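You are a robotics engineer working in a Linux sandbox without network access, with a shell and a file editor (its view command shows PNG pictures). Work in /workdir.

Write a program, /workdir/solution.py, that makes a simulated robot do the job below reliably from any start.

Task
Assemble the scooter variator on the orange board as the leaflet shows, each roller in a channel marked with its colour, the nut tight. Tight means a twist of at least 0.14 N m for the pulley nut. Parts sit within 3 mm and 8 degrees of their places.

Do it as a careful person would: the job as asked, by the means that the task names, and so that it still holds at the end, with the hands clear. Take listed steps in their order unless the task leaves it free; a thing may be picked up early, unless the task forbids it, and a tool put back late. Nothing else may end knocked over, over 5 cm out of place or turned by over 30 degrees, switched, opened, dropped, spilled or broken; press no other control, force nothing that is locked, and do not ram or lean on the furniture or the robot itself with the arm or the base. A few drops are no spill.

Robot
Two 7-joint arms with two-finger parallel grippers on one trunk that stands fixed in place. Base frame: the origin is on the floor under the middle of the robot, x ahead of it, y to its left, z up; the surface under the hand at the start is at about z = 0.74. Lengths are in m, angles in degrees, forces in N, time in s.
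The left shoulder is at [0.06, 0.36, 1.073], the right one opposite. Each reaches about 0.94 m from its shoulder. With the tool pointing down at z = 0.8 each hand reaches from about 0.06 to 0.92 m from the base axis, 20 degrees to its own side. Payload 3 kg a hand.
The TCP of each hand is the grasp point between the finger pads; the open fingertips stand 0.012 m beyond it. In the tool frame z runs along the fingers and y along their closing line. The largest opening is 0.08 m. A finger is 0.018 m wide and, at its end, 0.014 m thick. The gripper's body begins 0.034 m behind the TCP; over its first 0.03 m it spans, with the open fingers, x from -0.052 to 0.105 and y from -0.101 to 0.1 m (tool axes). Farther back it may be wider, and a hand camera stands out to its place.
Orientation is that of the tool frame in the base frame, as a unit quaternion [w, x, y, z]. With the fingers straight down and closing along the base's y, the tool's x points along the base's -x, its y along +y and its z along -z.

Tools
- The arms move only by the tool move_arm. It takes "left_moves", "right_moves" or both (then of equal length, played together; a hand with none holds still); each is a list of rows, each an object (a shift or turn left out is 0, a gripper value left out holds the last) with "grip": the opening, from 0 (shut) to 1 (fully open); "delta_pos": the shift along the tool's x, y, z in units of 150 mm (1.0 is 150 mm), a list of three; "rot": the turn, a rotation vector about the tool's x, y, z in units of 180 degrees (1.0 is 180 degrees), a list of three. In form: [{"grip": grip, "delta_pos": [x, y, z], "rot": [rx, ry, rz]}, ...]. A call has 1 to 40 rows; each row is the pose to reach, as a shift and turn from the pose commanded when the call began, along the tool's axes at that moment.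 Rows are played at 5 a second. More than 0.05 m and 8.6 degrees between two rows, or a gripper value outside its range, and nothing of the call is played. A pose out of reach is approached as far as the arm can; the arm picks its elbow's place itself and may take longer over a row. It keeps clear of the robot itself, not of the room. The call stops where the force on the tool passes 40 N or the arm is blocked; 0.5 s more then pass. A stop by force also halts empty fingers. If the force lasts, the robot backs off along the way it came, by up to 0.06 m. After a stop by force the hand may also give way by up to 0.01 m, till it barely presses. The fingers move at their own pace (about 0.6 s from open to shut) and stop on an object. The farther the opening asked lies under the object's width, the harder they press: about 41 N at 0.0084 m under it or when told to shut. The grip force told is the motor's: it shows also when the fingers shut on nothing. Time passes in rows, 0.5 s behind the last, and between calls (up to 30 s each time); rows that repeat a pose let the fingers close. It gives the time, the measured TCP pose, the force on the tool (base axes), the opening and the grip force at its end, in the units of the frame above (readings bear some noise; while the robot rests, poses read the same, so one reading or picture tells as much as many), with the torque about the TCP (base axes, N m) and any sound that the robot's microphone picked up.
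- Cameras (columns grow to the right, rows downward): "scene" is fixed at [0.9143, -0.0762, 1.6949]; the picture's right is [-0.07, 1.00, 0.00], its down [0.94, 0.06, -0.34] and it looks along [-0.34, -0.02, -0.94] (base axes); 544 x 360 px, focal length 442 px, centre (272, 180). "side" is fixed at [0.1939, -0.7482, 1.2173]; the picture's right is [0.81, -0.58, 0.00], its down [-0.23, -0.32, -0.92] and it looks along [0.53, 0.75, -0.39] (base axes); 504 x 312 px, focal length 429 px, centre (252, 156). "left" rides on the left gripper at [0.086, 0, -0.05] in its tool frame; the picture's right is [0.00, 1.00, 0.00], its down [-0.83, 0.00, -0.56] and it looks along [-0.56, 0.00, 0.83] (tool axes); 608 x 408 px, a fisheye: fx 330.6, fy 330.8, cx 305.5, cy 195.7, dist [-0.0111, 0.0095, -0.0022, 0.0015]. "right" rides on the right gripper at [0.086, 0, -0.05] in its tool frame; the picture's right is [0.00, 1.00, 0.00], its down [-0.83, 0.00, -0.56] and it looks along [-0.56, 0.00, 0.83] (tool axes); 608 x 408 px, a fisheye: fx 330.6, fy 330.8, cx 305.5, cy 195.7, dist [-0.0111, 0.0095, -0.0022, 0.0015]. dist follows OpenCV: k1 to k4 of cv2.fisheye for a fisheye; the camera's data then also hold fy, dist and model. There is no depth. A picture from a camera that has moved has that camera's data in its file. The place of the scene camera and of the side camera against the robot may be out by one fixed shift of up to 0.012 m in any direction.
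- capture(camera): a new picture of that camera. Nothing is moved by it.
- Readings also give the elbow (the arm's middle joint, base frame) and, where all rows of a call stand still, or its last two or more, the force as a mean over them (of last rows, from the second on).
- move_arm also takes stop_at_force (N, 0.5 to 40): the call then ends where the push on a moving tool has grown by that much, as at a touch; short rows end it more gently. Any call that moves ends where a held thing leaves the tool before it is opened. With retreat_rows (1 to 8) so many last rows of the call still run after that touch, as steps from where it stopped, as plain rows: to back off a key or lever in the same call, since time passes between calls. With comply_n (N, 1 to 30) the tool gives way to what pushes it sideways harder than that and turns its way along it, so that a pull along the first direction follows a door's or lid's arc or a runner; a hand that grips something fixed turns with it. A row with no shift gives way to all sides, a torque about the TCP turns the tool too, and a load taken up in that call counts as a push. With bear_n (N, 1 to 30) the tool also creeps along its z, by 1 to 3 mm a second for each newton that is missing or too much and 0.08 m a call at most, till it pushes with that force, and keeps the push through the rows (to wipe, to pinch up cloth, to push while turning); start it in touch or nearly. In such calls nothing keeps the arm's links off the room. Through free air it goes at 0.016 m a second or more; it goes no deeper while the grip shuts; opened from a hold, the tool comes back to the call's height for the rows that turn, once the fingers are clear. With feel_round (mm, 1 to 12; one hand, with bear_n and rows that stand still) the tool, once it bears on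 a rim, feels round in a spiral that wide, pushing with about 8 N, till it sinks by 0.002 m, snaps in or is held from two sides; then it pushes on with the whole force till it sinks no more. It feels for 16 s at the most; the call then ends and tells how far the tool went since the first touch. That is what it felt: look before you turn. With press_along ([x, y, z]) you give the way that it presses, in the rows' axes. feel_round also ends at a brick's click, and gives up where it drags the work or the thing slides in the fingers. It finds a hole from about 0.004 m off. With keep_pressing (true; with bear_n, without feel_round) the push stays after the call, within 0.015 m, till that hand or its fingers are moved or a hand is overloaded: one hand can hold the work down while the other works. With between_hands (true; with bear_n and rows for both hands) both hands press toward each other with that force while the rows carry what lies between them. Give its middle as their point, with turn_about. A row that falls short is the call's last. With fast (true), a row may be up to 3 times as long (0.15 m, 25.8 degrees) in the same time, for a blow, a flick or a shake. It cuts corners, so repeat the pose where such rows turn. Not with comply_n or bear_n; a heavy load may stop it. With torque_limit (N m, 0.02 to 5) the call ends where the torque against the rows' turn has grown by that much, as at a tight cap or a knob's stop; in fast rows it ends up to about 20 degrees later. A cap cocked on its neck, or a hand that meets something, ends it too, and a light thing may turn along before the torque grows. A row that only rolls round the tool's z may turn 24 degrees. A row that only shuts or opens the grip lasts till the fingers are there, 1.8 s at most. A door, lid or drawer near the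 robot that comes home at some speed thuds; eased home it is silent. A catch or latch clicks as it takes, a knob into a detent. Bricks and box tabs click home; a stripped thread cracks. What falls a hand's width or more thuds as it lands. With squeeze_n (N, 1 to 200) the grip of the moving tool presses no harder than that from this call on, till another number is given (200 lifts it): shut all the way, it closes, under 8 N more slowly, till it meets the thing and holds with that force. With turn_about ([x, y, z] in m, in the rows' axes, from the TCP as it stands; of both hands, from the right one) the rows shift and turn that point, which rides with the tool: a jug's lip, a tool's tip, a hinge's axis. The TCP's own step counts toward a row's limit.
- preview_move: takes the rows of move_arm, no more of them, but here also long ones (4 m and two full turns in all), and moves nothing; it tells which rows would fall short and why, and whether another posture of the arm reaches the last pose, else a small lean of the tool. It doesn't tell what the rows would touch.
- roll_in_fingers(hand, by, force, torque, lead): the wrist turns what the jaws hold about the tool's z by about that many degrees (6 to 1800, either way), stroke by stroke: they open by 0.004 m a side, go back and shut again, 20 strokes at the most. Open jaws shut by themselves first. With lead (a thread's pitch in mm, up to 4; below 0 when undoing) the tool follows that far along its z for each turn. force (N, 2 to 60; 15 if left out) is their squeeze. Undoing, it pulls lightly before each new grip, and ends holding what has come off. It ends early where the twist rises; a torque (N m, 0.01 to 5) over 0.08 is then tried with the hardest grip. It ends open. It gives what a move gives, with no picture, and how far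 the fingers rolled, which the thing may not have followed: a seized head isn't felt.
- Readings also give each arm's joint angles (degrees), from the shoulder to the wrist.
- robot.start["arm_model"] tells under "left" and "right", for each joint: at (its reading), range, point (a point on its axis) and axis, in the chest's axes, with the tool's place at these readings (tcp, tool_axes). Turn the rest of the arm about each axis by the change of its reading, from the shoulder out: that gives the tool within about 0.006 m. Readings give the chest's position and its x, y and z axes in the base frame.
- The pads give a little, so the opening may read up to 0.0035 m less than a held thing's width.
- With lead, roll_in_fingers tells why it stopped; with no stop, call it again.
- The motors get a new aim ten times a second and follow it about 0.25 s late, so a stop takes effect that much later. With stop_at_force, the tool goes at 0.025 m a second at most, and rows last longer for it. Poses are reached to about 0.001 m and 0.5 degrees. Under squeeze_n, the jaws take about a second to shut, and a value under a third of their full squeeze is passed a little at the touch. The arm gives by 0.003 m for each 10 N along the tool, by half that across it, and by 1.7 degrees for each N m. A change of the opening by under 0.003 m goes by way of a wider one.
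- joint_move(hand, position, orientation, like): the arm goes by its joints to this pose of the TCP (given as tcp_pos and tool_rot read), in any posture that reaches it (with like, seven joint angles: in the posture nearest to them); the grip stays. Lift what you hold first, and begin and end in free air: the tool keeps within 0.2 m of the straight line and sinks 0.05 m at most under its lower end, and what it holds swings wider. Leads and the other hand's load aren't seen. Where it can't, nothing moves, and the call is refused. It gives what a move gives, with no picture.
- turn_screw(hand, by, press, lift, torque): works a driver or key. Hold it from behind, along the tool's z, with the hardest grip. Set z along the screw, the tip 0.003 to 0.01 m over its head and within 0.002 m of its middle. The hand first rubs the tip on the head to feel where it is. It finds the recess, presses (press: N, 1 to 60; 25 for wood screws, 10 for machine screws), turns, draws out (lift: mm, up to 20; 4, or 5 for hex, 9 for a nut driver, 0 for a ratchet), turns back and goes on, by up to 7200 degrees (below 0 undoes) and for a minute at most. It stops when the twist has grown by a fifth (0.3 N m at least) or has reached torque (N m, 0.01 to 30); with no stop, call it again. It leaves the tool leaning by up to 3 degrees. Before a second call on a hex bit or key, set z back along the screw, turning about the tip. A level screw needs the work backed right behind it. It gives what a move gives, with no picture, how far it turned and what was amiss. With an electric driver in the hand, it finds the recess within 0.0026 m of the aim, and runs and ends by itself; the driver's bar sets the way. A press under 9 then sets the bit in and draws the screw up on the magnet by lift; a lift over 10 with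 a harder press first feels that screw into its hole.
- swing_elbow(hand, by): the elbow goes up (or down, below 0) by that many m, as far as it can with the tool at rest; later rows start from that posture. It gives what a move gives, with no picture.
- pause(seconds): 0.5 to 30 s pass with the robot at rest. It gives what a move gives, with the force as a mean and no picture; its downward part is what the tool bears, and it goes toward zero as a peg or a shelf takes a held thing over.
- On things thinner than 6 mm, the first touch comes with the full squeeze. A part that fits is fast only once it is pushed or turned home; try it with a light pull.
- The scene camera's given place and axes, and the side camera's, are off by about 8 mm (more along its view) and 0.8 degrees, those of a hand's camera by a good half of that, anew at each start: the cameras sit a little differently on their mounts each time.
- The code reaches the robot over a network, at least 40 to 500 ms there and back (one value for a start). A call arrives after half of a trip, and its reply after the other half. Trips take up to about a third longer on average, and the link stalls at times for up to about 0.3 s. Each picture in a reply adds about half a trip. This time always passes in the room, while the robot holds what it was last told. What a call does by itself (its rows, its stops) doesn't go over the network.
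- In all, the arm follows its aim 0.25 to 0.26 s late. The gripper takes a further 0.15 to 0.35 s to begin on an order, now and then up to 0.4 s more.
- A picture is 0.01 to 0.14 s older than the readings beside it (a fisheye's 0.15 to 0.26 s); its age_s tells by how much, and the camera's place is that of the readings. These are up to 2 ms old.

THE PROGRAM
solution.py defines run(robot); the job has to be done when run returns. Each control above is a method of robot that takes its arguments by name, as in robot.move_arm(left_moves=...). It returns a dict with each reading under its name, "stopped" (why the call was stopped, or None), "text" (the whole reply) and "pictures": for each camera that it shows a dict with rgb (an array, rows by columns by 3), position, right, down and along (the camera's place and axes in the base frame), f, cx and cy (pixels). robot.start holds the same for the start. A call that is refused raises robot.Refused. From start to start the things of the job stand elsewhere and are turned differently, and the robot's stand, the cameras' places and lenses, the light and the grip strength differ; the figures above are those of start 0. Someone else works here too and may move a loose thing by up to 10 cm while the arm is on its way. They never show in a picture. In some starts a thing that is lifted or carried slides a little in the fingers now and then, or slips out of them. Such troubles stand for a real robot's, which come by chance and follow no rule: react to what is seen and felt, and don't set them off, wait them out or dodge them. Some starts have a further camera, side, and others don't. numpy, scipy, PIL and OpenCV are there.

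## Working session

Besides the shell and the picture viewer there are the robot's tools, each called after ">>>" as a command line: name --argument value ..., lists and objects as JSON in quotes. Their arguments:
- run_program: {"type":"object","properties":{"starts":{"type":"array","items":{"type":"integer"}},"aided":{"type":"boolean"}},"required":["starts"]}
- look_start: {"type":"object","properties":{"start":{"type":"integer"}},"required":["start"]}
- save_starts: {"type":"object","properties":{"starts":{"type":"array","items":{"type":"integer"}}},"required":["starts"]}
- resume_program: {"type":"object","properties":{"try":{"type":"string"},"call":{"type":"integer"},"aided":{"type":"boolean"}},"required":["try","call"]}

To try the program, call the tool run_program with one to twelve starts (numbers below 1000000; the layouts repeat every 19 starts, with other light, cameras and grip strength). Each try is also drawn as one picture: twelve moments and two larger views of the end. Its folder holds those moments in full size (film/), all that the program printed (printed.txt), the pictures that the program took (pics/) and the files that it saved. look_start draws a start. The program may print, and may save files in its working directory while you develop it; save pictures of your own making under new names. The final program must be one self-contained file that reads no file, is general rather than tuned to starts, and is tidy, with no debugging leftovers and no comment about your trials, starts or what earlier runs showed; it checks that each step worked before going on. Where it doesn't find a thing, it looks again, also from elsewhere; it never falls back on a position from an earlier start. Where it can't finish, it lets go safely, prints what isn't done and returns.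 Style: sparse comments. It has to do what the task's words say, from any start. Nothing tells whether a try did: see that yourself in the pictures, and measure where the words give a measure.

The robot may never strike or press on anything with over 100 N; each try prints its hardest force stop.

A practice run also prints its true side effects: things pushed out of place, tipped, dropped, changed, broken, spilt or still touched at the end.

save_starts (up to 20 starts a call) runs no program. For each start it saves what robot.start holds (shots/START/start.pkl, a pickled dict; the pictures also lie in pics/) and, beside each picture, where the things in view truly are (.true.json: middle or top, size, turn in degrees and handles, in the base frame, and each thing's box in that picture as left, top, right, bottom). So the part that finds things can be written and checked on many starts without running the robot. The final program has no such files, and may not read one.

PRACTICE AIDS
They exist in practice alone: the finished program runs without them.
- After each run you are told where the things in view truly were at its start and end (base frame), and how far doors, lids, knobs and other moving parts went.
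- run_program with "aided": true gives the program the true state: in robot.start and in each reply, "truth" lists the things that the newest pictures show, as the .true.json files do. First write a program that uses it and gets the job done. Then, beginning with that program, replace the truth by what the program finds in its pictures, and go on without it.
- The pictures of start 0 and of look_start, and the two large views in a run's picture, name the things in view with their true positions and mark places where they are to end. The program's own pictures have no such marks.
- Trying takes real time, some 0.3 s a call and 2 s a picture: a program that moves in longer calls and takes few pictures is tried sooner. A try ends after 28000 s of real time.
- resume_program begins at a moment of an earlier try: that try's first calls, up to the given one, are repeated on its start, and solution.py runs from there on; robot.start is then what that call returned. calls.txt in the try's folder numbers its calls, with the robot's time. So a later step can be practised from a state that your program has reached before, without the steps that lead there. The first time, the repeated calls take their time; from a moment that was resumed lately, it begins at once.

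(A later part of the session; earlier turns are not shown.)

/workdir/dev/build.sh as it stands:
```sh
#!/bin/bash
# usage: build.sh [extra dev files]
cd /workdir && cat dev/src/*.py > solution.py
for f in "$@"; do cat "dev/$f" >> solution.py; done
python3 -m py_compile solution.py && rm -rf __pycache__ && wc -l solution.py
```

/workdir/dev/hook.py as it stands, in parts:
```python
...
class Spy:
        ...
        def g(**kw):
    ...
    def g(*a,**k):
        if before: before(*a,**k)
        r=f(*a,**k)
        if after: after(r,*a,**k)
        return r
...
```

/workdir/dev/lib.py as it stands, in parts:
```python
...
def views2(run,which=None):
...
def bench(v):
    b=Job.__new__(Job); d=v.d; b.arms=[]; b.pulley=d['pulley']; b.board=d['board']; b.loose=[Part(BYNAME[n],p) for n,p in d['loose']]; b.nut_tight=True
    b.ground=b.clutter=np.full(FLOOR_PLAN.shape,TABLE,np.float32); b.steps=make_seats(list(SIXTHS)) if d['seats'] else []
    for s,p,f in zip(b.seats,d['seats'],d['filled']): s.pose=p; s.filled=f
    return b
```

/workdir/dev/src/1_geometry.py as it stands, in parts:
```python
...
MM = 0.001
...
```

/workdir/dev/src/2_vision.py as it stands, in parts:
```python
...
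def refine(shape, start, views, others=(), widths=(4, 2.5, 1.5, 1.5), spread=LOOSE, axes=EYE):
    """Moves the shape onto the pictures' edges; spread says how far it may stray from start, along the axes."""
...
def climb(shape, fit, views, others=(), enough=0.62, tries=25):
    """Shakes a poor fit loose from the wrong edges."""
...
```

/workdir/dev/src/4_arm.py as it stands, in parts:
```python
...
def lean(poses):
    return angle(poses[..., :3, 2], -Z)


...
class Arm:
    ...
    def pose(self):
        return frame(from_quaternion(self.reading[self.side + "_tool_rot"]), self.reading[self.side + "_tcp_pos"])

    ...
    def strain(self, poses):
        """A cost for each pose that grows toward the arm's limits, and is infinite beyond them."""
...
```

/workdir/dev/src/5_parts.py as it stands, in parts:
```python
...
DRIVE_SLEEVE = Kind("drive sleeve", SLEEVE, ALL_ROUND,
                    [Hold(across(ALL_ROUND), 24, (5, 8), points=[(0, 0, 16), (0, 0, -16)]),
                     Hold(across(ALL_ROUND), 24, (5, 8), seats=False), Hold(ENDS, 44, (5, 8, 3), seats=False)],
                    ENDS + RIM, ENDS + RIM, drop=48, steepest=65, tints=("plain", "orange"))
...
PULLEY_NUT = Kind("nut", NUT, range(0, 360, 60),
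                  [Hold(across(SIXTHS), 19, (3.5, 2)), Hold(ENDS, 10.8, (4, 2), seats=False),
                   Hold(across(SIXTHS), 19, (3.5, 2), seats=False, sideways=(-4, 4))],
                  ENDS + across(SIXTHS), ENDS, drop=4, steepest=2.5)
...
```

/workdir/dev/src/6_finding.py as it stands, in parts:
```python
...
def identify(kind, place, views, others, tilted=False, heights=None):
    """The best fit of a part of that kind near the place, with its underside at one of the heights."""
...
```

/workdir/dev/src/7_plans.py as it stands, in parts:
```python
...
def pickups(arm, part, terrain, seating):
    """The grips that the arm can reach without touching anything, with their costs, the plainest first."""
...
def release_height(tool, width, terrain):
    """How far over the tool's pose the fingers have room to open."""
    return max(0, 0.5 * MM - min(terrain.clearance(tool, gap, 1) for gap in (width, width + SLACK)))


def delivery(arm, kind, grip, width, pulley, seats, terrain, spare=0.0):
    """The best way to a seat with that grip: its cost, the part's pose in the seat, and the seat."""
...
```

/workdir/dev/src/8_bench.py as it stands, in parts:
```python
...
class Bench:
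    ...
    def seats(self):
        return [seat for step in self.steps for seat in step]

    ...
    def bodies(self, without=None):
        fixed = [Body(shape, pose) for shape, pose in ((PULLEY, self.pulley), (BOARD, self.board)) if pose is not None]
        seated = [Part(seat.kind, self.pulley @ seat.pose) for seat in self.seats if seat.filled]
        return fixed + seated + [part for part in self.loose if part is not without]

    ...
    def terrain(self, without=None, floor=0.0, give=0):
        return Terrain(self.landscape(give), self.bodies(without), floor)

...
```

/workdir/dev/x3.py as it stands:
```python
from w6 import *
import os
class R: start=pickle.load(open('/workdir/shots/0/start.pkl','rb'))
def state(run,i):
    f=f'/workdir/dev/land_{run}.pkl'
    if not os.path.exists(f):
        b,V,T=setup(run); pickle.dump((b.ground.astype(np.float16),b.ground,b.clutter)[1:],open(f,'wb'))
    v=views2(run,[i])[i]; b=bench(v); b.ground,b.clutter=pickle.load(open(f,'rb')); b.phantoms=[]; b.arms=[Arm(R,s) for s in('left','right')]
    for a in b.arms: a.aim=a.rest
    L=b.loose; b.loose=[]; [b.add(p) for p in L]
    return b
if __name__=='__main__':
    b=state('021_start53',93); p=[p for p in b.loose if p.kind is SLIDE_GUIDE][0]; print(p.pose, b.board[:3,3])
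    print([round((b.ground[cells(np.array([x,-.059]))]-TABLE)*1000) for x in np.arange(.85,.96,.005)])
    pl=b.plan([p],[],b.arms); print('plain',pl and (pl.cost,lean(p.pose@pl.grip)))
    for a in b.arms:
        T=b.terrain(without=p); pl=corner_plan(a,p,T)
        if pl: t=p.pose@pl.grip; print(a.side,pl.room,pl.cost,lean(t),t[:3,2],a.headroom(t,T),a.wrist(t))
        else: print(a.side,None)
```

>>> run_program --starts '[62,72,5]' --aided true

```text
start 62: the program ran to its end; ended at 353 s after 143 calls; force stops 0; side effects: none; picture: runs/023_start62/film.png
truly, at the start (base frame, m): variator pulley middle [0.561, -0.102, 0.799], turned 60.0 degrees; yellow roller middle [0.66, 0.14, 0.763], turned -180.0 degrees; blue roller middle [0.731, 0.14, 0.763], turned -180.0 degrees; yellow roller middle [0.661, 0.082, 0.763], turned -180.0 degrees; blue roller middle [0.731, 0.082, 0.763], turned -180.0 degrees; yellow roller middle [0.661, 0.024, 0.763], turned -180.0 degrees; blue roller middle [0.731, 0.024, 0.763], turned -180.0 degrees; slide guide middle [0.885, 0.166, 0.747], turned -136.0 degrees; slide guide middle [0.751, 0.177, 0.759], turned -99.0 degrees; slide guide middle [0.804, -0.066, 0.759], turned -117.0 degrees; drive sleeve middle [0.819, -0.106, 0.774], turned -43.0 degrees; ramp plate middle [0.776, -0.28, 0.767], turned -90.0 degrees; thick washer middle [0.645, -0.295, 0.762], turned -90.0 degrees; pulley nut middle [0.788, -0.38, 0.757], turned -56.0 degrees; orange t-shirt middle [0.858, 0.298, 0.784]; orange job board middle [0.73, -0.105, 0.753], turned -90.0 degrees
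truly, at the end (base frame, m): variator pulley middle [0.561, -0.102, 0.799], turned 60.0 degrees; yellow roller middle [0.66, 0.14, 0.763], turned -180.0 degrees; blue roller middle [0.73, 0.14, 0.763], turned -180.0 degrees; yellow roller middle [0.66, 0.082, 0.763], turned -180.0 degrees; blue roller middle [0.73, 0.082, 0.763], turned -180.0 degrees; yellow roller middle [0.661, 0.024, 0.763], turned -180.0 degrees; blue roller middle [0.731, 0.024, 0.763], turned -180.0 degrees; slide guide middle [0.608, 0.303, 0.747], turned 131.0 degrees; slide guide middle [0.751, 0.177, 0.759], turned -99.0 degrees; slide guide middle [0.804, -0.066, 0.759], turned -117.0 degrees; drive sleeve middle [0.819, -0.106, 0.774], turned -43.0 degrees; ramp plate middle [0.776, -0.28, 0.767], turned -90.0 degrees; thick washer middle [0.645, -0.295, 0.762], turned -90.0 degrees; pulley nut middle [0.788, -0.38, 0.757], turned -56.0 degrees; folded orange t-shirt middle [0.533, 0.641, 0.769], turned -89.0 degrees; folded orange t-shirt middle [0.55, 0.646, 0.749], turned -91.0 degrees
the variator is assembled and the nut is tight

start 72: the program ran to its end; ended at 492 s after 179 calls; force stops 0; side effects: none; picture: runs/023_start72/film.png
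truly, at the start (base frame, m): variator pulley middle [0.591, -0.081, 0.802], turned 147.0 degrees; yellow roller middle [0.66, 0.19, 0.763], turned 180.0 degrees; blue roller middle [0.73, 0.19, 0.763], turned 180.0 degrees; yellow roller middle [0.66, 0.132, 0.763], turned 180.0 degrees; blue roller middle [0.73, 0.132, 0.763], turned 180.0 degrees; yellow roller middle [0.66, 0.074, 0.763], turned 180.0 degrees; blue roller middle [0.73, 0.074, 0.763], turned 180.0 degrees; slide guide middle [0.769, 0.083, 0.759], turned 173.0 degrees; slide guide middle [0.882, -0.059, 0.747], turned 94.0 degrees; slide guide middle [0.842, 0.122, 0.759], turned -16.0 degrees; drive sleeve middle [0.552, -0.305, 0.762], turned 2.0 degrees; ramp plate middle [0.77, -0.353, 0.757], turned 110.0 degrees; thick washer middle [0.645, -0.245, 0.762], turned -90.0 degrees; pulley nut middle [0.717, -0.184, 0.757], turned -152.0 degrees; orange job board middle [0.73, -0.055, 0.753], turned -90.0 degrees; orange t-shirt middle [0.858, 0.347, 0.784]
truly, at the end (base frame, m): variator pulley middle [0.591, -0.081, 0.802], turned 147.0 degrees; yellow roller middle [0.66, 0.19, 0.763], turned 180.0 degrees; blue roller middle [0.73, 0.19, 0.763], turned 180.0 degrees; yellow roller middle [0.66, 0.132, 0.763], turned 180.0 degrees; blue roller middle [0.73, 0.132, 0.763], turned 180.0 degrees; yellow roller middle [0.66, 0.074, 0.763], turned 180.0 degrees; blue roller middle [0.73, 0.074, 0.763], turned 180.0 degrees; slide guide middle [0.769, 0.083, 0.759], turned 173.0 degrees; slide guide middle [0.513, 0.121, 0.747], turned -89.0 degrees; slide guide middle [0.842, 0.122, 0.759], turned -16.0 degrees; drive sleeve middle [0.552, -0.305, 0.762], turned 2.0 degrees; ramp plate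 middle [0.77, -0.353, 0.757], turned 110.0 degrees; thick washer middle [0.645, -0.245, 0.762], turned -90.0 degrees; pulley nut middle [0.717, -0.184, 0.757], turned -152.0 degrees; spark plug carton middle [0.615, -0.58, 0.751], turned -90.0 degrees; folded orange t-shirt middle [0.534, 0.691, 0.769], turned -89.0 degrees
truly, parts that move: green flat box left front ear turns from 90 (shut) to 0 (open) degrees: -0 at the start, -0 to -0 on the way, -0 at the end
the variator is assembled and the nut is tight

start 5: the program ran to its end; ended at 332 s after 147 calls; force stops 0; side effects: none; picture: runs/023_start5/film.png
truly, at the start (base frame, m): variator pulley middle [0.561, -0.102, 0.799], turned 60.0 degrees; yellow roller middle [0.661, 0.14, 0.763], turned 180.0 degrees; blue roller middle [0.731, 0.14, 0.763], turned 180.0 degrees; yellow roller middle [0.661, 0.082, 0.763], turned 180.0 degrees; blue roller middle [0.731, 0.082, 0.763], turned 180.0 degrees; yellow roller middle [0.661, 0.024, 0.763], turned 180.0 degrees; blue roller middle [0.731, 0.024, 0.763], turned 180.0 degrees; slide guide middle [0.885, 0.166, 0.747], turned -136.0 degrees; slide guide middle [0.751, 0.177, 0.759], turned -99.0 degrees; slide guide middle [0.804, -0.066, 0.759], turned -117.0 degrees; drive sleeve middle [0.819, -0.106, 0.774], turned -43.0 degrees; ramp plate middle [0.775, -0.28, 0.767], turned -90.0 degrees; thick washer middle [0.645, -0.295, 0.762], turned -90.0 degrees; pulley nut middle [0.788, -0.38, 0.757], turned -56.0 degrees; orange t-shirt middle [0.858, 0.297, 0.784]; orange job board middle [0.73, -0.105, 0.753], turned -90.0 degrees
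truly, at the end (base frame, m): variator pulley middle [0.561, -0.102, 0.799], turned 60.0 degrees; yellow roller middle [0.66, 0.14, 0.763], turned -180.0 degrees; blue roller middle [0.73, 0.14, 0.764], turned -180.0 degrees; yellow roller middle [0.66, 0.082, 0.763], turned -180.0 degrees; blue roller middle [0.73, 0.082, 0.763], turned -180.0 degrees; yellow roller middle [0.66, 0.024, 0.763], turned -180.0 degrees; blue roller middle [0.73, 0.024, 0.763], turned -180.0 degrees; slide guide middle [0.605, 0.301, 0.747], turned 129.0 degrees; slide guide middle [0.75, 0.177, 0.759], turned -99.0 degrees; slide guide middle [0.804, -0.065, 0.759], turned -116.0 degrees; drive sleeve middle [0.819, -0.105, 0.774], turned -43.0 degrees; ramp plate middle [0.775, -0.279, 0.767], turned -90.0 degrees; thick washer middle [0.645, -0.295, 0.762], turned -90.0 degrees; pulley nut middle [0.788, -0.379, 0.757], turned -56.0 degrees; folded orange t-shirt middle [0.534, 0.641, 0.769], turned -89.0 degrees; folded orange t-shirt middle [0.551, 0.646, 0.749], turned -91.0 degrees
the variator is assembled and the nut is tight
```

```bash
cd /workdir; for s in 62 72 5; do echo == $s; L=$(grep -n "SEARCHED" runs/023_start$s/log.txt | head -1 | cut -d: -f1); tail -n +$L runs/023_start$s/log.txt | grep -v recognise | cut -c1-420; done
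```

```text
== 62
SEARCHED #121 t=271 cpu=93 missing {}
  corner 0 None
  corner 24 0.0001753841726151606
  corner 32 0.00920160257220527
CHOOSE #121 t=271 cpu=118 slide guide left at [884.8 166.3 747.4] cost -12.2 width 14.4 open 23.7 lean 22 twist 21
  refit v38,39 q=0.79 n=148 d=[-0.3  0.2  0.1] r[-0.4 -0.5 -0.2]
  refit v39 q=0.79 n=78 d=[0. 0. 0.] r[ 0. -0. -0.]
  hover slide guide left at [884.9 166.6 747.3] cost -12.2 width 14.4 open 23.7 lean 22 twist 21 <slide guide [ 0.1 -0.6 -0.3] tilt 0>
  POSTURE hover [33.0, 60.4, -24.9, 61.4, 14.8, 54.0, 45.3] wrist [0.707 0.13  1.056] [0.713 0.146 1.059] fore [-0.88   0.131  0.456] [ 0.832 -0.273 -0.484] hinge [0.219 0.965 0.147] [0.396 0.902 0.172] elbow [0.3379, 0.218, 1.1641] stretch 0.6871 F [-0.3, 0.4, -0.2]
  align 0 err [-0.9 -0.2 -1.2]
  align 2 err [-0.9 -0.1  0.3]
  POSTURE down [15.9, 77.1, -5.4, 47.1, 11.6, 34.2, -29.6] wrist [0.732 0.199 0.917] [0.732 0.203 0.917] fore [-0.814  0.16   0.559] [ 0.806 -0.188 -0.561] hinge [ 0.142  0.987 -0.076] [ 0.189  0.98  -0.058] elbow [0.3763, 0.2793, 1.0645] stretch 0.7083 F [3.4, -0.2, 3.4]
  took gap 12.9 load [ 5.4 -0.   8.3]
STAGE #135 t=326 cpu=119 slide guide
  let_go at local [-164.2  369.1   -2.7] gap 12.9
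END #143 t=353 cpu=120
== 72
SEARCHED #158 t=414 cpu=165 missing {}
  corner 0 0.011508625297365982
CHOOSE #158 t=414 cpu=175 slide guide right at [882.6 -59.  747.1] cost -12.1 width 14.4 open 23.7 lean 34 twist 127
  refit v49,50 q=0.80 n=97 d=[ 0.1 -0.7 -0.5] r[ 1.2 -0.8 -0.5]
  refit v50 q=0.93 n=39 d=[ 0. -0. -0.] r[ 0. -0.  0.]
  hover slide guide right at [881.9 -59.  747.6] cost -12.1 width 14.4 open 23.7 lean 34 twist 127 <slide guide [ 0.1 -0.  -0.6] tilt 0>
  POSTURE hover [3.2, 76.9, 29.6, 52.5, -45.7, 24.1, -152.6] wrist [ 0.715 -0.157  0.927] [ 0.7   -0.125  0.926] fore [ 0.726  0.433 -0.534] [ 0.747  0.274 -0.605] hinge [-0.591  0.791 -0.162] [-0.292  0.954  0.071] elbow [0.3831, -0.3023, 1.0749] stretch 0.7014 F [1.2, 0.2, -0.8]
  REACH ['right hand out of reach, approached as far as the arm can: row 1'] [13.6, 72.5, 10.3, 55.3, -15.1, 18.8, -165.6]
]
right_contact_force: [0.3, -0.5, 0.6]
right_moment: [-0.03, -0.01, 0.0]
right_finger_gap: 0.024
right_grasp_force: 0.1
right_joint angles: [13.6, 72.5, 10.3, 55.3, -15.1, 18.8, -165.6]
right_elbow: [0.3731, -0.27, 1.091]
right hand out of reach, approached as far as the arm can: row 1
chest position: [-0.0001, 0.0001, 1.0729]
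chest axes: [[1.0, 0.0, 0.0], [0.0, 1.0, -0.0001], [0.0, 0.0001, 1.0]]
  POSTURE swung [13.6, 72.5, 10.3, 55.3, -15.1, 18.8, -165.6] wrist [ 0.705 -0.139  0.924] [ 0.699 -0.125  0.925] fore [ 0.73   0.328 -0.6  ] [ 0.746  0.274 -0.607] hinge [-0.436  0.899 -0.039] [-0.302  0.952  0.058] elbow [0.3731, -0.27, 1.091] stretch 0.6973 F [0.3, -0.5, 0.6]
  align 0 err [0.3 0.2 0.2]
  align 0 err [-0.1  0.2 -0.1]
  POSTURE down [14.2, 80.0, 10.4, 48.0, -15.4, 18.7, -166.2] wrist [ 0.703 -0.139  0.88 ] [ 0.698 -0.126  0.881] fore [ 0.729  0.323 -0.604] [ 0.743  0.272 -0.612] hinge [-0.429  0.903 -0.035] [-0.303  0.951  0.055] elbow [0.3697, -0.2658, 1.0502] stretch 0.7071 F [-0.7, 0.6, -0.7]
  took gap 12.5 load [-1.4 -0.  13.2]
STAGE #170 t=466 cpu=175 slide guide
  let_go at local [122.6 181.7  10.4] gap 12.5
  #179 joint_move stopped=None F=[0.8, 1.3, 0.0] gap=0.0598 at [0.4407, -0.4802, 1.07]
END #179 t=492 cpu=176
== 5
SEARCHED #118 t=245 cpu=93 missing {}
  corner 0 -0.021037008630637722
  corner 24 0.00039174147207170874
  corner 32 0.00900257616874191
CHOOSE #118 t=245 cpu=118 slide guide left at [884.4 165.4 748. ] cost -11.0 width 14.4 open 24.7 lean 21 twist 23
  refit v37,38 q=0.81 n=140 d=[0.1 0.3 0.4] r[-0.5  1.1  0.5]
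  refit v38 q=0.85 n=63 d=[-0.  0.  0.] r[0. 0. 0.]
  hover slide guide left at [884.1 165.6 747.6] cost -11.0 width 14.4 open 24.7 lean 21 twist 23 <slide guide [ 0.9  0.4 -0.6] tilt 0>
  POSTURE hover [8.0, 51.2, 11.4, 68.8, -27.3, 59.7, -89.4] wrist [0.709 0.187 1.092] [0.706 0.18  1.09 ] fore [-0.82   0.302  0.486] [ 0.836 -0.233 -0.497] hinge [0.464 0.847 0.258] [0.397 0.882 0.255] elbow [0.3516, 0.3001, 1.208] stretch 0.6719 F [-0.2, -0.2, 0.0]
  align 1 err [-0.8 -0.5  0.3]
  align 8 err [-0.1  0.2 -1. ]
  POSTURE down [10.5, 75.6, 5.3, 48.9, -6.3, 34.4, -19.8] wrist [0.733 0.206 0.923] [0.731 0.201 0.924] fore [-0.797  0.219  0.563] [ 0.803 -0.19  -0.565] hinge [0.265 0.964 0.001] [ 0.218  0.976 -0.02 ] elbow [0.3799, 0.295, 1.0718] stretch 0.7061 F [7.4, -7.0, 5.8]
  took gap 12.8 load [ 2.9 -0.  13.4]
STAGE #139 t=305 cpu=119 slide guide
  let_go at local [-168.1  368.    -1.8] gap 12.8
END #147 t=332 cpu=120
```

```bash
cd /workdir; for s in 57 64 67 69 70 71 72 74 75; do echo == $s; grep -h "^SURVEY\|^SEARCHED\|^TROUBLE\|^STAGE\|^INSPECT\|^FIND_P\|^LOOK\|^END\|REACH\|REFUSED" runs/022_start$s/log.txt | cut -c1-130 | tr '\n' ';' | sed 's/cpu=[0-9]* //g; s/#[0-9]* //g'; echo; done
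```

```text
== 57
SURVEY t=0 cpu=1;SEARCHED t=617 missing {'slide guide': 1};STAGE t=916 blue roller;STAGE t=1100 slide guide;SURVEY t=1168 cpu=216;FIND_PULLEY_AGAIN t=1247 cpu=218;SEARCHED t=1310 missing {};STAGE t=1342 slide guide;END t=1802 cpu=286;
== 64
SURVEY t=0 cpu=1;SEARCHED t=338 missing {};STAGE t=620 blue roller;STAGE t=845 slide guide;TROUBLE t=957 the fingers met something beside the slide guide [792.   67.1 759.6];LOOK_AROUND t=959 [792.   67.1 759.6];FIND_PULLEY_AGAIN t=959 cpu=185;SEARCHED t=979 missing {};STAGE t=1010 slide guide;TROUBLE t=1018 the slide guide slipped out of the fingers [497.8  61.5 802. ];LOOK_AROUND t=1019 [497.8  61.5 802. ];SEARCHED t=1055 missing {};TROUBLE t=1182 the washer slipped out of the fingers [627.6 -91.3 821.6];LOOK_AROUND t=1184 [627.6 -91.3 821.6];FIND_PULLEY_AGAIN t=1184 cpu=213;SEARCHED t=1252 missing {};END t=1593 cpu=229;
== 67
SURVEY t=0 cpu=1;SEARCHED t=550 missing {'drive sleeve': 1};TROUBLE t=578 the yellow roller isn't where it was [561.  340.5 762.5];LOOK_AROUND t=580 [561.  340.5 762.5];SEARCHED t=674 missing {'drive sleeve': 1};STAGE t=762 yellow roller;STAGE t=965 blue roller;SURVEY t=1032 cpu=205;FIND_PULLEY_AGAIN t=1104 cpu=207;SEARCHED t=1217 missing {};STAGE t=1252 drive sleeve;STAGE t=1407 slide guide;END t=1894 cpu=319;
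== 69
SURVEY t=0 cpu=1;SEARCHED t=303 missing {};STAGE t=779 slide guide;STAGE t=847 slide guide;END t=1285 cpu=215;
== 70
SURVEY t=0 cpu=1;SEARCHED t=350 missing {};STAGE t=581 blue roller;STAGE t=868 slide guide;END t=1290 cpu=191;
== 71
SURVEY t=0 cpu=1;SEARCHED t=324 missing {};STAGE t=423 yellow roller;STAGE t=737 slide guide;END t=1154 cpu=176;
== 72
SURVEY t=0 cpu=1;SEARCHED t=386 missing {};TROUBLE t=852 the right arm was stopped: stopped in row 1 (right hand): the arm was blocked (forearm on something out;LOOK_AROUND t=853 [879.4 -62.4 765.4];SEARCHED t=869 missing {};TROUBLE t=906 the right arm was stopped: out of reach None;STAGE t=908 slide guide;FIND_PULLEY_AGAIN t=958 cpu=194;END t=1424 cpu=210;
== 74
SURVEY t=0 cpu=1;SEARCHED t=462 missing {'nut': 1};TROUBLE t=840 the slide guide isn't where it was [601.3 202.5 746.2];LOOK_AROUND t=844 [601.3 202.5 746.2];SEARCHED t=901 missing {'nut': 1};STAGE t=925 slide guide;STAGE t=1037 slide guide;SURVEY t=1305 cpu=247;FIND_PULLEY_AGAIN t=1381 cpu=249;SEARCHED t=1527 missing {};STAGE t=1562 nut;STAGE t=1613 nut;STAGE t=1647 nut;END t=1917 cpu=343;
== 75
SURVEY t=0 cpu=1;SEARCHED t=340 missing {};STAGE t=840 slide guide;END t=1326 cpu=158;
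```

```bash
cd /workdir; grep -n "recognise \[8[4-7].\.. *-1[4-7]" runs/022_start57/log.txt | cut -c1-200; echo; grep -n "recognise.*<drive sleeve" runs/022_start67/log.txt | cut -c1-200; echo;  grep -n "recognise.*<pulley nut" runs/022_start74/log.txt | cut -c1-200;  L=$(grep -n "CHOOSE.*nut" runs/022_start74/log.txt | head -1 | cut -d: -f1); tail -n +$L runs/022_start74/log.txt | grep -v NUT | cut -c1-220
```

```text
25:  recognise [832. 208.] v21,19  -> None q=0.00 <drive sleeve [-45. -45. -40.] tilt 77>
46:  recognise [772. 160.] v21,19  -> slide guide q=0.72 <drive sleeve [10.7 -6.9  7. ] tilt 77>
54:  recognise [818. 214.] v21,19  -> drive sleeve q=0.37 <drive sleeve [-10.4 -35.6   1.2] tilt 77>
90:  recognise [776.3 169.9] v31,35  -> drive sleeve q=0.51 <drive sleeve [1.6 2.8 2.9] tilt 77>
107:  recognise [776.3 169.9] v42,43  -> nut q=0.38 <drive sleeve [10.  -5.2  5.4] tilt 77>
108:  recognise [776.3 169.9] v42,43 True -> drive sleeve q=0.49 <drive sleeve [-1.1 -0.3 -0.3] tilt 77>
138:  recognise [832. 208.] v35,42  -> None q=0.00 <drive sleeve [-45. -45. -40.] tilt 77>
139:  recognise [818. 214.] v35,42  -> drive sleeve q=0.35 <drive sleeve [-10.4 -35.7   4.1] tilt 77>
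292:  recognise [832. 208.] v116,117  -> None q=0.00 <drive sleeve [-45. -44. -40.] tilt 77>
304:  recognise [770. 158.] v117,126  -> nut q=0.57 <drive sleeve [10.3 -3.4  1.1] tilt 77>
316:  recognise [818. 220.] v116,117  -> None q=0.00 <drive sleeve [-31. -56.   1.] tilt 77>
349:  recognise [776.7 167.4] v128,129  -> nut q=0.38 <drive sleeve [11.2 -4.8  5.4] tilt 77>
360:  recognise [776.7 167.4] v137,138  -> drive sleeve q=0.45 <drive sleeve [-2.2  7.6  2.6] tilt 77>
361:  recognise [776.7 167.4] v137,138 True -> drive sleeve q=0.70 <drive sleeve [-0.1  1.3  0.3] tilt 77>

61:  recognise [ 662. -400.] v9,10  -> washer q=0.37 <pulley nut [1.3 2.3 3.1] tilt 47>
66:  recognise [ 510. -582.] v8,15  -> yellow roller q=0.54 <pulley nut [146.2 190.3   1.5] tilt 47>
71:  recognise [ 754. -384.] v9,13  -> None q=0.00 <pulley nut [-91. -21.  -4.] tilt 47>
132:  recognise [ 662. -400.] v43,54  -> slide guide q=0.34 <pulley nut [-4.1  0.7  3.9] tilt 47>
416:  recognise [ 666. -406.] v139,140  -> nut q=0.58 <pulley nut [-0.8 -4.6  5.2] tilt 46>
424:  recognise [ 545.2 -295.5] v138,143  -> None q=0.00 <pulley nut [ 117.8 -109.5  -11.8] tilt 46>
430:  recognise [ 494. -380.] v138,143  -> slide guide q=0.34 <pulley nut [176.8 -41.4   3. ] tilt 46>
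433:  recognise [ 536. -294.] v  -> None q=0.00 <pulley nut [ 127. -111.   -4.] tilt 46>
437:  recognise [ 696. -254.] v  -> None q=0.00 <pulley nut [ -33. -151.   -4.] tilt 46>
438:  recognise [ 652. -302.] v140,143  -> None q=0.00 <pulley nut [  11. -103.   -4.] tilt 46>
439:  recognise [ 652. -252.] v140,143  -> drive sleeve q=0.39 <pulley nut [  18.5 -130.3   -8.6] tilt 46>
452:  recognise [ 664. -402.] v139,140  -> slide guide q=0.57 <pulley nut [ 2.2 -3.3  5.3] tilt 46>
457:  recognise [ 754. -384.] v139,140  -> None q=0.00 <pulley nut [-91. -21.  -4.] tilt 46>
459:  recognise [ 592. -588.] v139,138  -> slide guide q=0.37 <pulley nut [ 61.6 196.5   4.7] tilt 46>
460:  recognise [ 506. -582.] v138  -> None q=0.00 <pulley nut [157. 177.  -4.] tilt 46>
475:  recognise [ 770. -262.] v140,143  -> nut q=0.36 <pulley nut [-125.6 -158.9   -6.2] tilt 46>
480:  recognise [ 584. -388.] v139,138  -> nut q=0.38 <pulley nut [83.5 -6.1 -3.8] tilt 46>
483:  recognise [ 660.8 -401.7] v145,146  -> slide guide q=0.33 <pulley nut [-2.6  0.1  4.4] tilt 46>
484:  recognise [ 663.8 -400.4] v145,146  -> nut q=0.39 <pulley nut [-0.4  0.3  0.3] tilt 46>
493:  recognise [ 545.2 -295.5] v152,146  -> None q=0.00 <pulley nut [ 117.8 -109.5  -11.8] tilt 46>
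503:  recognise [ 663.8 -400.4] v155,156  -> nut q=0.41 <pulley nut [-0.9 -6.2  1. ] tilt 46>
504:  recognise [ 663.8 -400.4] v155,156 True -> nut q=0.77 <pulley nut [-0.5  0.   0.3] tilt 46>
CHOOSE #719 t=1527 cpu=336 nut right at [ 663.5 -405.   750.7] cost -12.3 width 19.0 open 27.6 lean 13 twist -124
  refit v157,158 q=0.71 n=127 d=[ 0.3 -0.2  0.2] r[-2.2  0.4  0.2]
  refit v158 q=0.71 n=55 d=[ 0.  0. -0.] r[-0.  0. -0.]
  hover nut right at [ 663.2 -405.   751. ] cost -12.3 width 19.0 open 27.6 lean 13 twist -124 <pulley nut [-0.2 -0.   0. ] tilt 46>
  align 0 err [-0.9  0.1 -0.5]
  align 1 err [ 0.1 -0.2 -0.2]
  took gap 18.4 load [2.6 0.  9.2]
STAGE #730 t=1562 cpu=337 nut
  let_go at local [-207.9  -67.2   -0.9] gap 18.4
CHOOSE #736 t=1577 cpu=338 nut left at [ 659.7 -180.3  761.8] cost 1.0 width 18.9 open 32.9 lean 14 twist 59
  #738 joint_move stopped=None F=[0.5, -0.9, -0.4] gap=0.0594 at [0.4398, -0.4795, 1.0701]
  refit v159,160 q=0.41 n=143 d=[ 0.3 -0.6 -2.3] r[ 3.  -0.5  0.4]
  refit v160 q=0.87 n=67 d=[ 0. -0.  0.] r[-0.  0.  0.]
  hover nut left at [ 660.9 -181.1  757. ] cost 2.7 width 18.9 open 32.9 lean 20 twist 57 <pulley nut [ 0.1  0.1 -0. ] tilt 0>
  align 5 err [ 0.4  0.6 -0.1]
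  align 0 err [-0.  -0.2  0.2]
  took gap 18.5 load [ 4.  -0.   9.7]
STAGE #753 t=1613 cpu=339 nut
  let_go at local [-208.1  -67.1   -4.1] gap 18.5
CHOOSE #758 t=1622 cpu=340 nut right at [ 660.1 -180.4  758.5] cost 0.0 width 18.9 open 32.9 lean 0 twist 77
  refit v161,162 q=0.76 n=146 d=[ 0.2  0.  -1. ] r[0.6 0.1 0.2]
  refit v162 q=0.80 n=69 d=[-0.  0.  0.] r[-0.  0.  0.]
  hover nut right at [ 660.2 -180.3  757.5] cost 0.1 width 18.9 open 32.9 lean 0 twist 77 <pulley nut [-0.2  0.3 -0.5] tilt 0>
  align 1 err [0.  0.4 0.3]
  align 0 err [ 0.2  0.5 -0.2]
  took gap 18.3 load [-0.2  0.   8.7]
STAGE #770 t=1647 cpu=341 nut
  let_go at local [-208.   -66.5   -5.1] gap 18.3
CHOOSE #776 t=1662 cpu=342 nut right at [ 659.7 -180.8  757.5] cost 0.1 width 18.9 open 32.9 lean 0 twist -90
  refit v163,164 q=0.79 n=145 d=[-0.1  0.1 -0.2] r[-0.2  0.1  1. ]
  refit v164 q=0.79 n=69 d=[ 0. -0. -0.] r[-0.  0.  0.]
  hover nut right at [ 659.8 -180.8  757.3] cost 0.1 width 18.9 open 32.9 lean 0 twist -89 <pulley nut [ 0.2 -0.2 -0.3] tilt 0>
  align 6 err [-0.4  0.7  0. ]
  align 0 err [-0.6  0.5  0.4]
  took gap 18.6 load [0.6 0.  8.1]
PUT #792 t=1684 cpu=342 nut [ 0.   0.  94.7]
  check_load v165 q=0.75 n=46 d=[-0.   0.   0.3] r[0.2 0.1 0. ]
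  refit_pulley v165 q=0.77 n=171 d=[-0.4 -0.3 -0.4] r[ 0.   0.2 -0.1]
  align 1 err [ 0.5 -0.2  0. ]
  #797 move_arm stopped=stopped in row 6 (right hand): the force on the tool changed F=[0.0, 0.5, -0.9] gap=0.0186 at [0.4478, -0.1027, 0.858]
  #798 roll lead=1.50 rolled=720.0 z=855.1 gap=0.0298 None
  align 1 err [ 0.3 -0.2  0.3]
  #800 roll lead=1.50 rolled=720.0 z=853.0 gap=0.0298 None
  align 1 err [0.1 0.4 0.1]
  #802 roll lead=1.50 rolled=720.0 z=848.7 gap=0.0299 None
  align 1 err [-0.2 -0.2 -0.3]
  #804 roll lead=0.20 rolled=2.0 z=849.6 gap=0.0298 the twist at the wrist rose to the torque asked for
  #805 roll lead=0.20 rolled=2.0 z=849.6 gap=0.0298 the twist at the wrist rose to the torque asked for
  #806 roll lead=-0.20 rolled=0.0 z=849.7 gap=0.0307 the twist at the wrist rose to the torque asked for
  #807 roll lead=0.20 rolled=0.0 z=849.6 gap=0.0295 the twist at the wrist rose to the torque asked for
  #808 roll lead=0.20 rolled=2.0 z=849.6 gap=0.0295 the twist at the wrist rose to the torque asked for
  refit_pulley v166 q=0.73 n=192 d=[0.6 0.8 0.1] r[-0.1  0.   0.2]
  is_seated nut v166 q=0.66 n=57 local=[-0.2 -0.1 94.5] d=0.3 <pulley nut [-0.1  0.1  0.3] tilt 5>
END #815 t=1917 cpu=343
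```

```bash
cd /workdir/dev; ./build.sh hook.py; cat > y3.py <<'E'
from x3 import *
b=state('022_start74',162); p=[p for p in b.loose if p.kind is PULLEY_NUT][0]; print(p.pose); a=b.arms[1]
T=b.terrain(without=p); seats=b.steps[-1]
for a in b.arms:
  for k,(cost,pen,grip,w,o) in enumerate(islice(pickups(a,p,T,True),6)):
    d=delivery(a,PULLEY_NUT,grip,w,b.pulley,seats,T,1.1*MM); goals=seats[0].pose@PULLEY_NUT.symmetries; tools=b.pulley@goals@grip; ok=lean(goals@grip)<2.5
    print(a.side,round(cost,2),grip[:3,3]*1000,d[0],a.strain(tools)[ok],[round(release_height(t,w,T)*1000,1) for t in tools[ok]])
E
python3 y3.py; python3 w6.py 022_start57 022_start67 022_start74
```

```text
2171 solution.py
[[ 0.95 -0.31 -0.    0.66]
 [ 0.31  0.95  0.   -0.18]
 [ 0.   -0.    1.    0.76]
 [ 0.    0.    0.    1.  ]]
left 0.95 [-1.71  2.96  9.4 ] inf [] []
left 1.31 [-0.74  1.28  8.37] inf [] []
left 1.59 [-0.87  1.5   9.85] inf [] []
left 1.77 [-1.71  2.96  9.4 ] inf [] []
left 2.13 [-0.74  1.28  8.37] inf [] []
left 2.31 [1.71 2.96 9.4 ] inf [] []
right 0.0 [0.  0.  8.5] 0.04157170219634478 [ inf 0.48 0.03 0.03 0.03 0.25] [0, np.float64(12.0), 0, 0, np.float64(12.0), 0]
right 0.0 [0.  0.  8.5] 0.04157170219634478 [0.03 0.03 0.25  inf 0.48 0.03] [0, np.float64(12.0), 0, 0, np.float64(12.0), 0]
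right 0.01 [0.  0.  8.5] 0.04157170219634478 [0.03 0.25  inf 0.48 0.03 0.03] [np.float64(12.0), 0, 0, np.float64(12.0), 0, 0]
right 0.01 [0.  0.  8.5] 0.041571702196344686 [0.25  inf 0.48 0.03 0.03 0.03] [0, 0, np.float64(12.0), 0, 0, np.float64(12.0)]
right 0.16 [ 0.74 -1.28  8.37] inf [] []
right 0.16 [ 0.74 -1.28  8.37] inf [] []
022_start57 54 14 53s ['slide guide[643. -92.] rank [] p=0.00']
022_start67 54 13 55s ['slide guide[606. 438.] rank [15] p=0.51']
022_start74 49 13 54s ['pulley nut[ 663. -405.] rank [43] p=0.37']
```

```bash
cd /workdir; grep -n "recognise \[ *8[4-7][0-9]\.[0-9]* *-1[4-7]\|SEARCHED" runs/022_start57/log.txt | cut -c1-200; sed -n 1,135p runs/022_start57/log.txt | grep -c recog; sed -n 75,150p runs/022_start57/log.txt | cut -c1-150
```

```text
52:  recognise [ 858. -162.] v22,15  -> slide guide q=0.78 <slide guide [ 0.1  0.2 -1.1] tilt 0>
93:  recognise [ 856.9 -161.2] v33,34  -> slide guide q=0.75 <slide guide [-0.5 -0.1  0.2] tilt 0>
154:SEARCHED #255 t=617 cpu=182 missing {'slide guide': 1}
373:  recognise [ 872. -146.] v132,133  -> None q=0.00 <blue roller [-98.  24.  58.] tilt 90>
381:SEARCHED #619 t=1310 cpu=273 missing {}
100
  recognise [786. 230.] v6,3  -> None q=0.00 <blue roller [-56. -90.   8.] tilt 90>
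  recognise [ 826. -106.] v24,14  -> None q=0.00 <slide guide [ 31. -55.   4.] tilt 0>
  recognise [746. 294.] v3,6  -> None q=0.00 <blue roller [ -16. -154.    8.] tilt 90>
  recognise [ 666. -590.] v9,8  -> drive sleeve q=0.51 <drive sleeve [ -8.8 210.7  22.4] tilt 0>
  recognise [ 870. -104.] v22,15  -> None q=0.00 <slide guide [-13. -57.   4.] tilt 0>
  recognise [ 678. -112.] v21,18  -> None q=0.00 <orange job board [52.  7. -2.] tilt 0>
  recognise [ 686. -588.] v9,8  -> drive sleeve q=0.51 <drive sleeve [ -8.8 210.8  22.6] tilt 0>
  recognise [ 671.5 -388.5] v25,26  -> drive sleeve q=0.60 <drive sleeve [-0.1  0.2 -0.4] tilt 0>
  ADD drive sleeve [ 672.1 -388.2  774.4] r[-179.9    0.     0.2] 
  recognise [ 671.5 -388.5] v27,28  -> None q=0.00 <drive sleeve [0.5 0.5 0.3] tilt 0>
  recognise [ 671.5 -388.5] v27,28 True -> None q=0.00 <drive sleeve [0.5 0.5 0.3] tilt 0>
  recognise [ 671.5 -388.3] v29,30  -> None q=0.00 <drive sleeve [0.5 0.3 1.7] tilt 0>
  recognise [ 783.2 -367.5] v25,29  -> nut q=0.75 <pulley nut [ 0.2  0.4 -0.6] tilt 0>
  ADD nut [ 782.8 -367.4  757.6] r[-174.6  -40.5    0.8] 
  #100 joint_move stopped=None F=[-0.6, -0.3, -0.2] gap=0.0002 at [0.4396, -0.48, 1.0699]
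  recognise [ 644.7 -295.5] v29,31  -> washer q=0.80 <thick washer [-0.5 -0.1  0.4] tilt 0>
  ADD washer [ 645.5 -294.9  761.6] r[-179.5   -0.     0.3] 
  recognise [ 618.4 -244.1] v31,32  -> None q=0.00 <thick washer [ 26.6 -50.9  -1.2] tilt 0>
  recognise [ 856.9 -161.2] v33,34  -> slide guide q=0.75 <slide guide [-0.5 -0.1  0.2] tilt 0>
  ADD slide guide [ 857.5 -160.9  758.8] r[ -80.4 -160.7   -1.1] 
  recognise [ 472.3 -131. ] v35,36  -> ramp plate q=0.73 <ramp plate [-0.2  0.   6.3] tilt 0>
  ADD ramp plate [ 472.2 -131.   739.7] r[  0.5  -0.1 108.5] 
  recognise [ 472.3 -131. ] v37,38  -> None q=0.00 <ramp plate [-0.3 -0.   7.4] tilt 0>
  recognise [ 472.3 -131. ] v37,38 True -> None q=0.00 <ramp plate [-0.3 -0.   7.4] tilt 0>
  recognise [613.  -43.9] v39,40  -> None q=0.00 <slide guide [ 30.  -48.1  -0.5] tilt 0>
  recognise [660.5  24.1] v40,15  -> yellow roller q=0.72 <yellow roller [-0.8  0.3 -0.4] tilt 90>
  ADD yellow roller [660.8  23.7 763.4] r[  0.1 127.  127.5] 
  recognise [730.6  24.5] v40,41  -> blue roller q=0.67 <blue roller [-0.7  0.  -0.2] tilt 90>
  ADD blue roller [730.7  24.  763.2] r[   0.6 -129.  -125. ] 
  recognise [601.9  34.2] v39,40  -> slide guide q=0.80 <slide guide [-0.2 -0.9  0.7] tilt 0>
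  ADD slide guide [602.2  34.9 758.3] r[-73.1 164.    2.4] 
  recognise [730.3  81.6] v41,42  -> blue roller q=0.75 <blue roller [-0.5 -0.1 -0.5] tilt 90>
  ADD blue roller [730.5  82.1 763.5] r[  0.3 126.9 127.4] 
  recognise [660.4  81.7] v42,43  -> yellow roller q=0.79 <yellow roller [-0.6 -0.2 -0.6] tilt 90>
  ADD yellow roller [660.6  82.2 763.6] r[   0.6 -124.7 -129.3] 
  recognise [730.2 140.6] v42,44  -> blue roller q=0.76 <blue roller [-0.6  0.1 -0.6] tilt 90>
  ADD blue roller [730.6 139.9 763.6] r[  0.4 124.5 129.6] 
  recognise [660.9 140.7] v44,43  -> yellow roller q=0.72 <yellow roller [-0.5  0.1 -0.9] tilt 90>
  ADD yellow roller [660.5 139.9 763.9] r[  0.2 125.3 129. ] 
  recognise [ 680.8 -598.8] v45,46  -> drive sleeve q=0.37 <brake pad carton [ -9.3 -15.9   0.1] tilt 0>
  recognise [ 680.8 -598.7] v46,45  -> drive sleeve q=0.35 <brake pad carton [  2.4 -27.2   1.8] tilt 0>
  recognise [614.8 -43.2] v40,39  -> None q=0.00 <slide guide [ 28.2 -48.8  -1.9] tilt 0>
  recognise [574.6 -68.5] v39,40  -> None q=0.00 <slide guide [ 68.4 -23.5  -6. ] tilt 0>
  recognise [ 626. -136.] v40,39  -> None q=0.00 <slide guide [17. 44.  4.] tilt 0>
  recognise [ 626. -100.] v40,39  -> None q=0.00 <slide guide [17.  8.  4.] tilt 0>
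  recognise [626. -76.] v40,39  -> None q=0.00 <slide guide [ 17. -16.   4.] tilt 0>
  recognise [ 671.5 -388.3] v47,48  -> None q=0.00 <drive sleeve [0.5 0.3 1.7] tilt 0>
  recognise [ 671.5 -388.3] v47,48 True -> None q=0.00 <drive sleeve [0.5 0.3 1.7] tilt 0>
  recognise [ 618.4 -244.1] v49,50  -> None q=0.00 <thick washer [ 26.6 -50.9  -1.2] tilt 0>
  recognise [ 618.4 -244.1] v49,50 True -> None q=0.00 <thick washer [ 26.6 -50.9  -1.2] tilt 0>
  recognise [613.  -43.9] v51,52  -> None q=0.00 <slide guide [ 30.  -48.1  -0.5] tilt 0>
  recognise [613.  -43.9] v51,52 True -> None q=0.00 <slide guide [ 30.  -48.1  -0.5] tilt 0>
  recognise [ 680.8 -598.8] v53,54  -> drive sleeve q=0.37 <brake pad carton [  2.7 -31.5  -0.7] tilt 0>
  recognise [ 680.8 -598.8] v53,54 True -> slide guide q=0.38 <brake pad carton [-10.2 -26.6  -3.9] tilt 0>
  recognise [ 680.8 -598.7] v55,56  -> drive sleeve q=0.34 <brake pad carton [ 17.8 -17.3  -0.9] tilt 0>
  recognise [ 680.8 -598.7] v55,56 True -> None q=0.00 <brake pad carton [  4.2 -31.3  -0.6] tilt 0>
  recognise [896.  18.] v57,58  -> drive sleeve q=0.42 <blue roller [-159.4  -19.8   -0.2] tilt 90>
  recognise [ 750. -304.] v59,60  -> None q=0.00 <pulley nut [ 33. -63.   2.] tilt 0>
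  recognise [ 760. -254.] v61,62  -> None q=0.00 <pulley nut [  23. -113.    2.] tilt 0>
  recognise [ 604. -382.] v31,49  -> None q=0.00 <drive sleeve [68. -6. 19.] tilt 0>
  recognise [896.  18.] v63,64  -> None q=0.00 <blue roller [-166.    6.    8.] tilt 90>
  recognise [896.  18.] v63,64 True -> None q=0.00 <blue roller [-166.    6.    8.] tilt 90>
  recognise [ 778. -254.] v65,66  -> None q=0.00 <pulley nut [   5. -113.    2.] tilt 0>
  recognise [868. 188.] v67,68  -> None q=0.00 <orange t-shirt [-10. 109.  29.] tilt None>
  recognise [ 794. -304.] v69,70  -> None q=0.00 <pulley nut [-11. -63.   2.] tilt 0>
  recognise [614.8 -43.2] v71,72  -> None q=0.00 <slide guide [ 28.2 -48.8  -1.9] tilt 0>
  recognise [614.8 -43.2] v71,72 True -> slide guide q=0.37 <slide guide [ 43.  -37.3  -0.8] tilt 0>
  recognise [ 926. -286.] v34,73  -> None q=0.00 <slide guide [-69. 125. -25.] tilt 0>
  recognise [ 642. -228.] v74,75  -> drive sleeve q=0.31 <thick washer [ 27.3 -71.2   3.1] tilt 0>
  recognise [ 624. -142.] v39,40  -> None q=0.00 <slide guide [19.  50.   8.3] tilt 0>
  recognise [832. 208.] v67,44  -> drive sleeve q=0.35 <blue roller [-89.  -66.9   1.2] tilt 90>
  recognise [782. 254.] v44,67  -> None q=0.00 <blue roller [ -52. -114.  -21.] tilt 90>
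  recognise [778. 264.] v44,67  -> None q=0.00 <blue roller [ -48. -124.  -33.] tilt 90>
  recognise [798. 532.] v76,77  -> None q=0.00 <basket [ 87. 115.   8.] tilt 0>
  recognise [590.   0.] v71,43  -> slide guide q=0.31 <slide guide [13.5 42.4 12.6] tilt 0>
  recognise [ 908. -100.] v63,33  -> None q=0.00 <slide guide [-51. -61.   4.] tilt 0>
```

```bash
cd /workdir/dev; cat > y4.py <<'E'
from x3 import *
for run,ids,place,kind in (('022_start67',[42,43],(776.3,169.9,760),DRIVE_SLEEVE),('022_start67',[31,35],(776.3,169.9,760),DRIVE_SLEEVE),('022_start67',[128,129],(776.7,167.4,760),DRIVE_SLEEVE),('022_start67',[137,138],(776.7,167.4,760),DRIVE_SLEEVE),('022_start74',[43,54],(662,-400,755),PULLEY_NUT),('022_start74',[145,146],(663.8,-400,755),PULLEY_NUT),('022_start74',[155,156],(663.8,-400,755),PULLEY_NUT)):
    V=views2(run,ids); V=[V[i] for i in ids]; b=bench(V[-1]); o=b.bodies(); place=np.array(place)*MM
    for tilted in (False,True):
        t=time.time(); f=identify(kind,place,V,o,tilted); t1=time.time(); g=climb(kind.shape,f,V,o,enough=.7,tries=12); 
        h=refine(kind.shape,f.pose,V,o,widths=(6,4,2.5,1.5,1.5))
        print(run,ids,tilted,f'{f.quality:.2f} {t1-t:.1f}s climb {g.quality:.2f} {time.time()-t1:.1f}s again {h.quality:.2f}',f.pose[:3,3]*1000,g.pose[:3,3]*1000,flush=True)
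E
python3 y4.py
```

```text
022_start67 [42, 43] False 0.34 1.5s climb 0.58 0.7s again 0.57 [787.3  164.17 754.05] [787.03 163.3  755.82]
022_start67 [42, 43] True 0.49 10.1s climb 0.57 0.7s again 0.57 [788.15 163.28 756.29] [786.98 163.3  755.82]
022_start67 [31, 35] False 0.51 0.5s climb 0.52 0.6s again 0.48 [785.41 160.19 753.08] [785.44 160.07 753.25]
022_start67 [31, 35] True 0.71 1.4s climb 0.71 0.0s again 0.71 [786.97 163.59 757.12] [786.97 163.59 757.12]
022_start67 [128, 129] False 0.28 0.5s climb 0.52 0.6s again 0.50 [786.52 165.37 753.58] [786.87 163.68 755.95]
022_start67 [128, 129] True 0.51 1.3s climb 0.52 0.7s again 0.51 [787.02 163.66 755.97] [786.85 163.67 755.96]
022_start67 [137, 138] False 0.40 0.4s climb 0.71 0.2s again 0.38 [788.74 159.12 753.28] [787.05 162.72 755.7 ]
022_start67 [137, 138] True 0.71 1.1s climb 0.71 0.0s again 0.71 [787.06 162.7  755.73] [787.06 162.7  755.73]
022_start74 [43, 54] False 0.31 0.3s climb 0.31 0.5s again 0.29 [ 668.16 -409.08  750.73] [ 668.16 -409.08  750.73]
022_start74 [43, 54] True 0.71 0.9s climb 0.71 0.0s again 0.72 [ 663.29 -405.46  750.09] [ 663.29 -405.46  750.09]
022_start74 [145, 146] False 0.35 0.4s climb 0.39 0.7s again 0.40 [ 664.4  -406.09  749.26] [ 664.41 -406.25  749.24]
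022_start74 [145, 146] True 0.72 0.7s climb 0.72 0.0s again 0.71 [ 663.82 -405.16  750.47] [ 663.82 -405.16  750.47]
022_start74 [155, 156] False 0.39 0.4s climb 0.59 0.8s again 0.40 [ 663.92 -399.11  750.13] [ 663.3  -403.38  751.58]
022_start74 [155, 156] True 0.77 0.5s climb 0.77 0.0s again 0.77 [ 663.54 -405.06  750.74] [ 663.54 -405.06  750.74]
```

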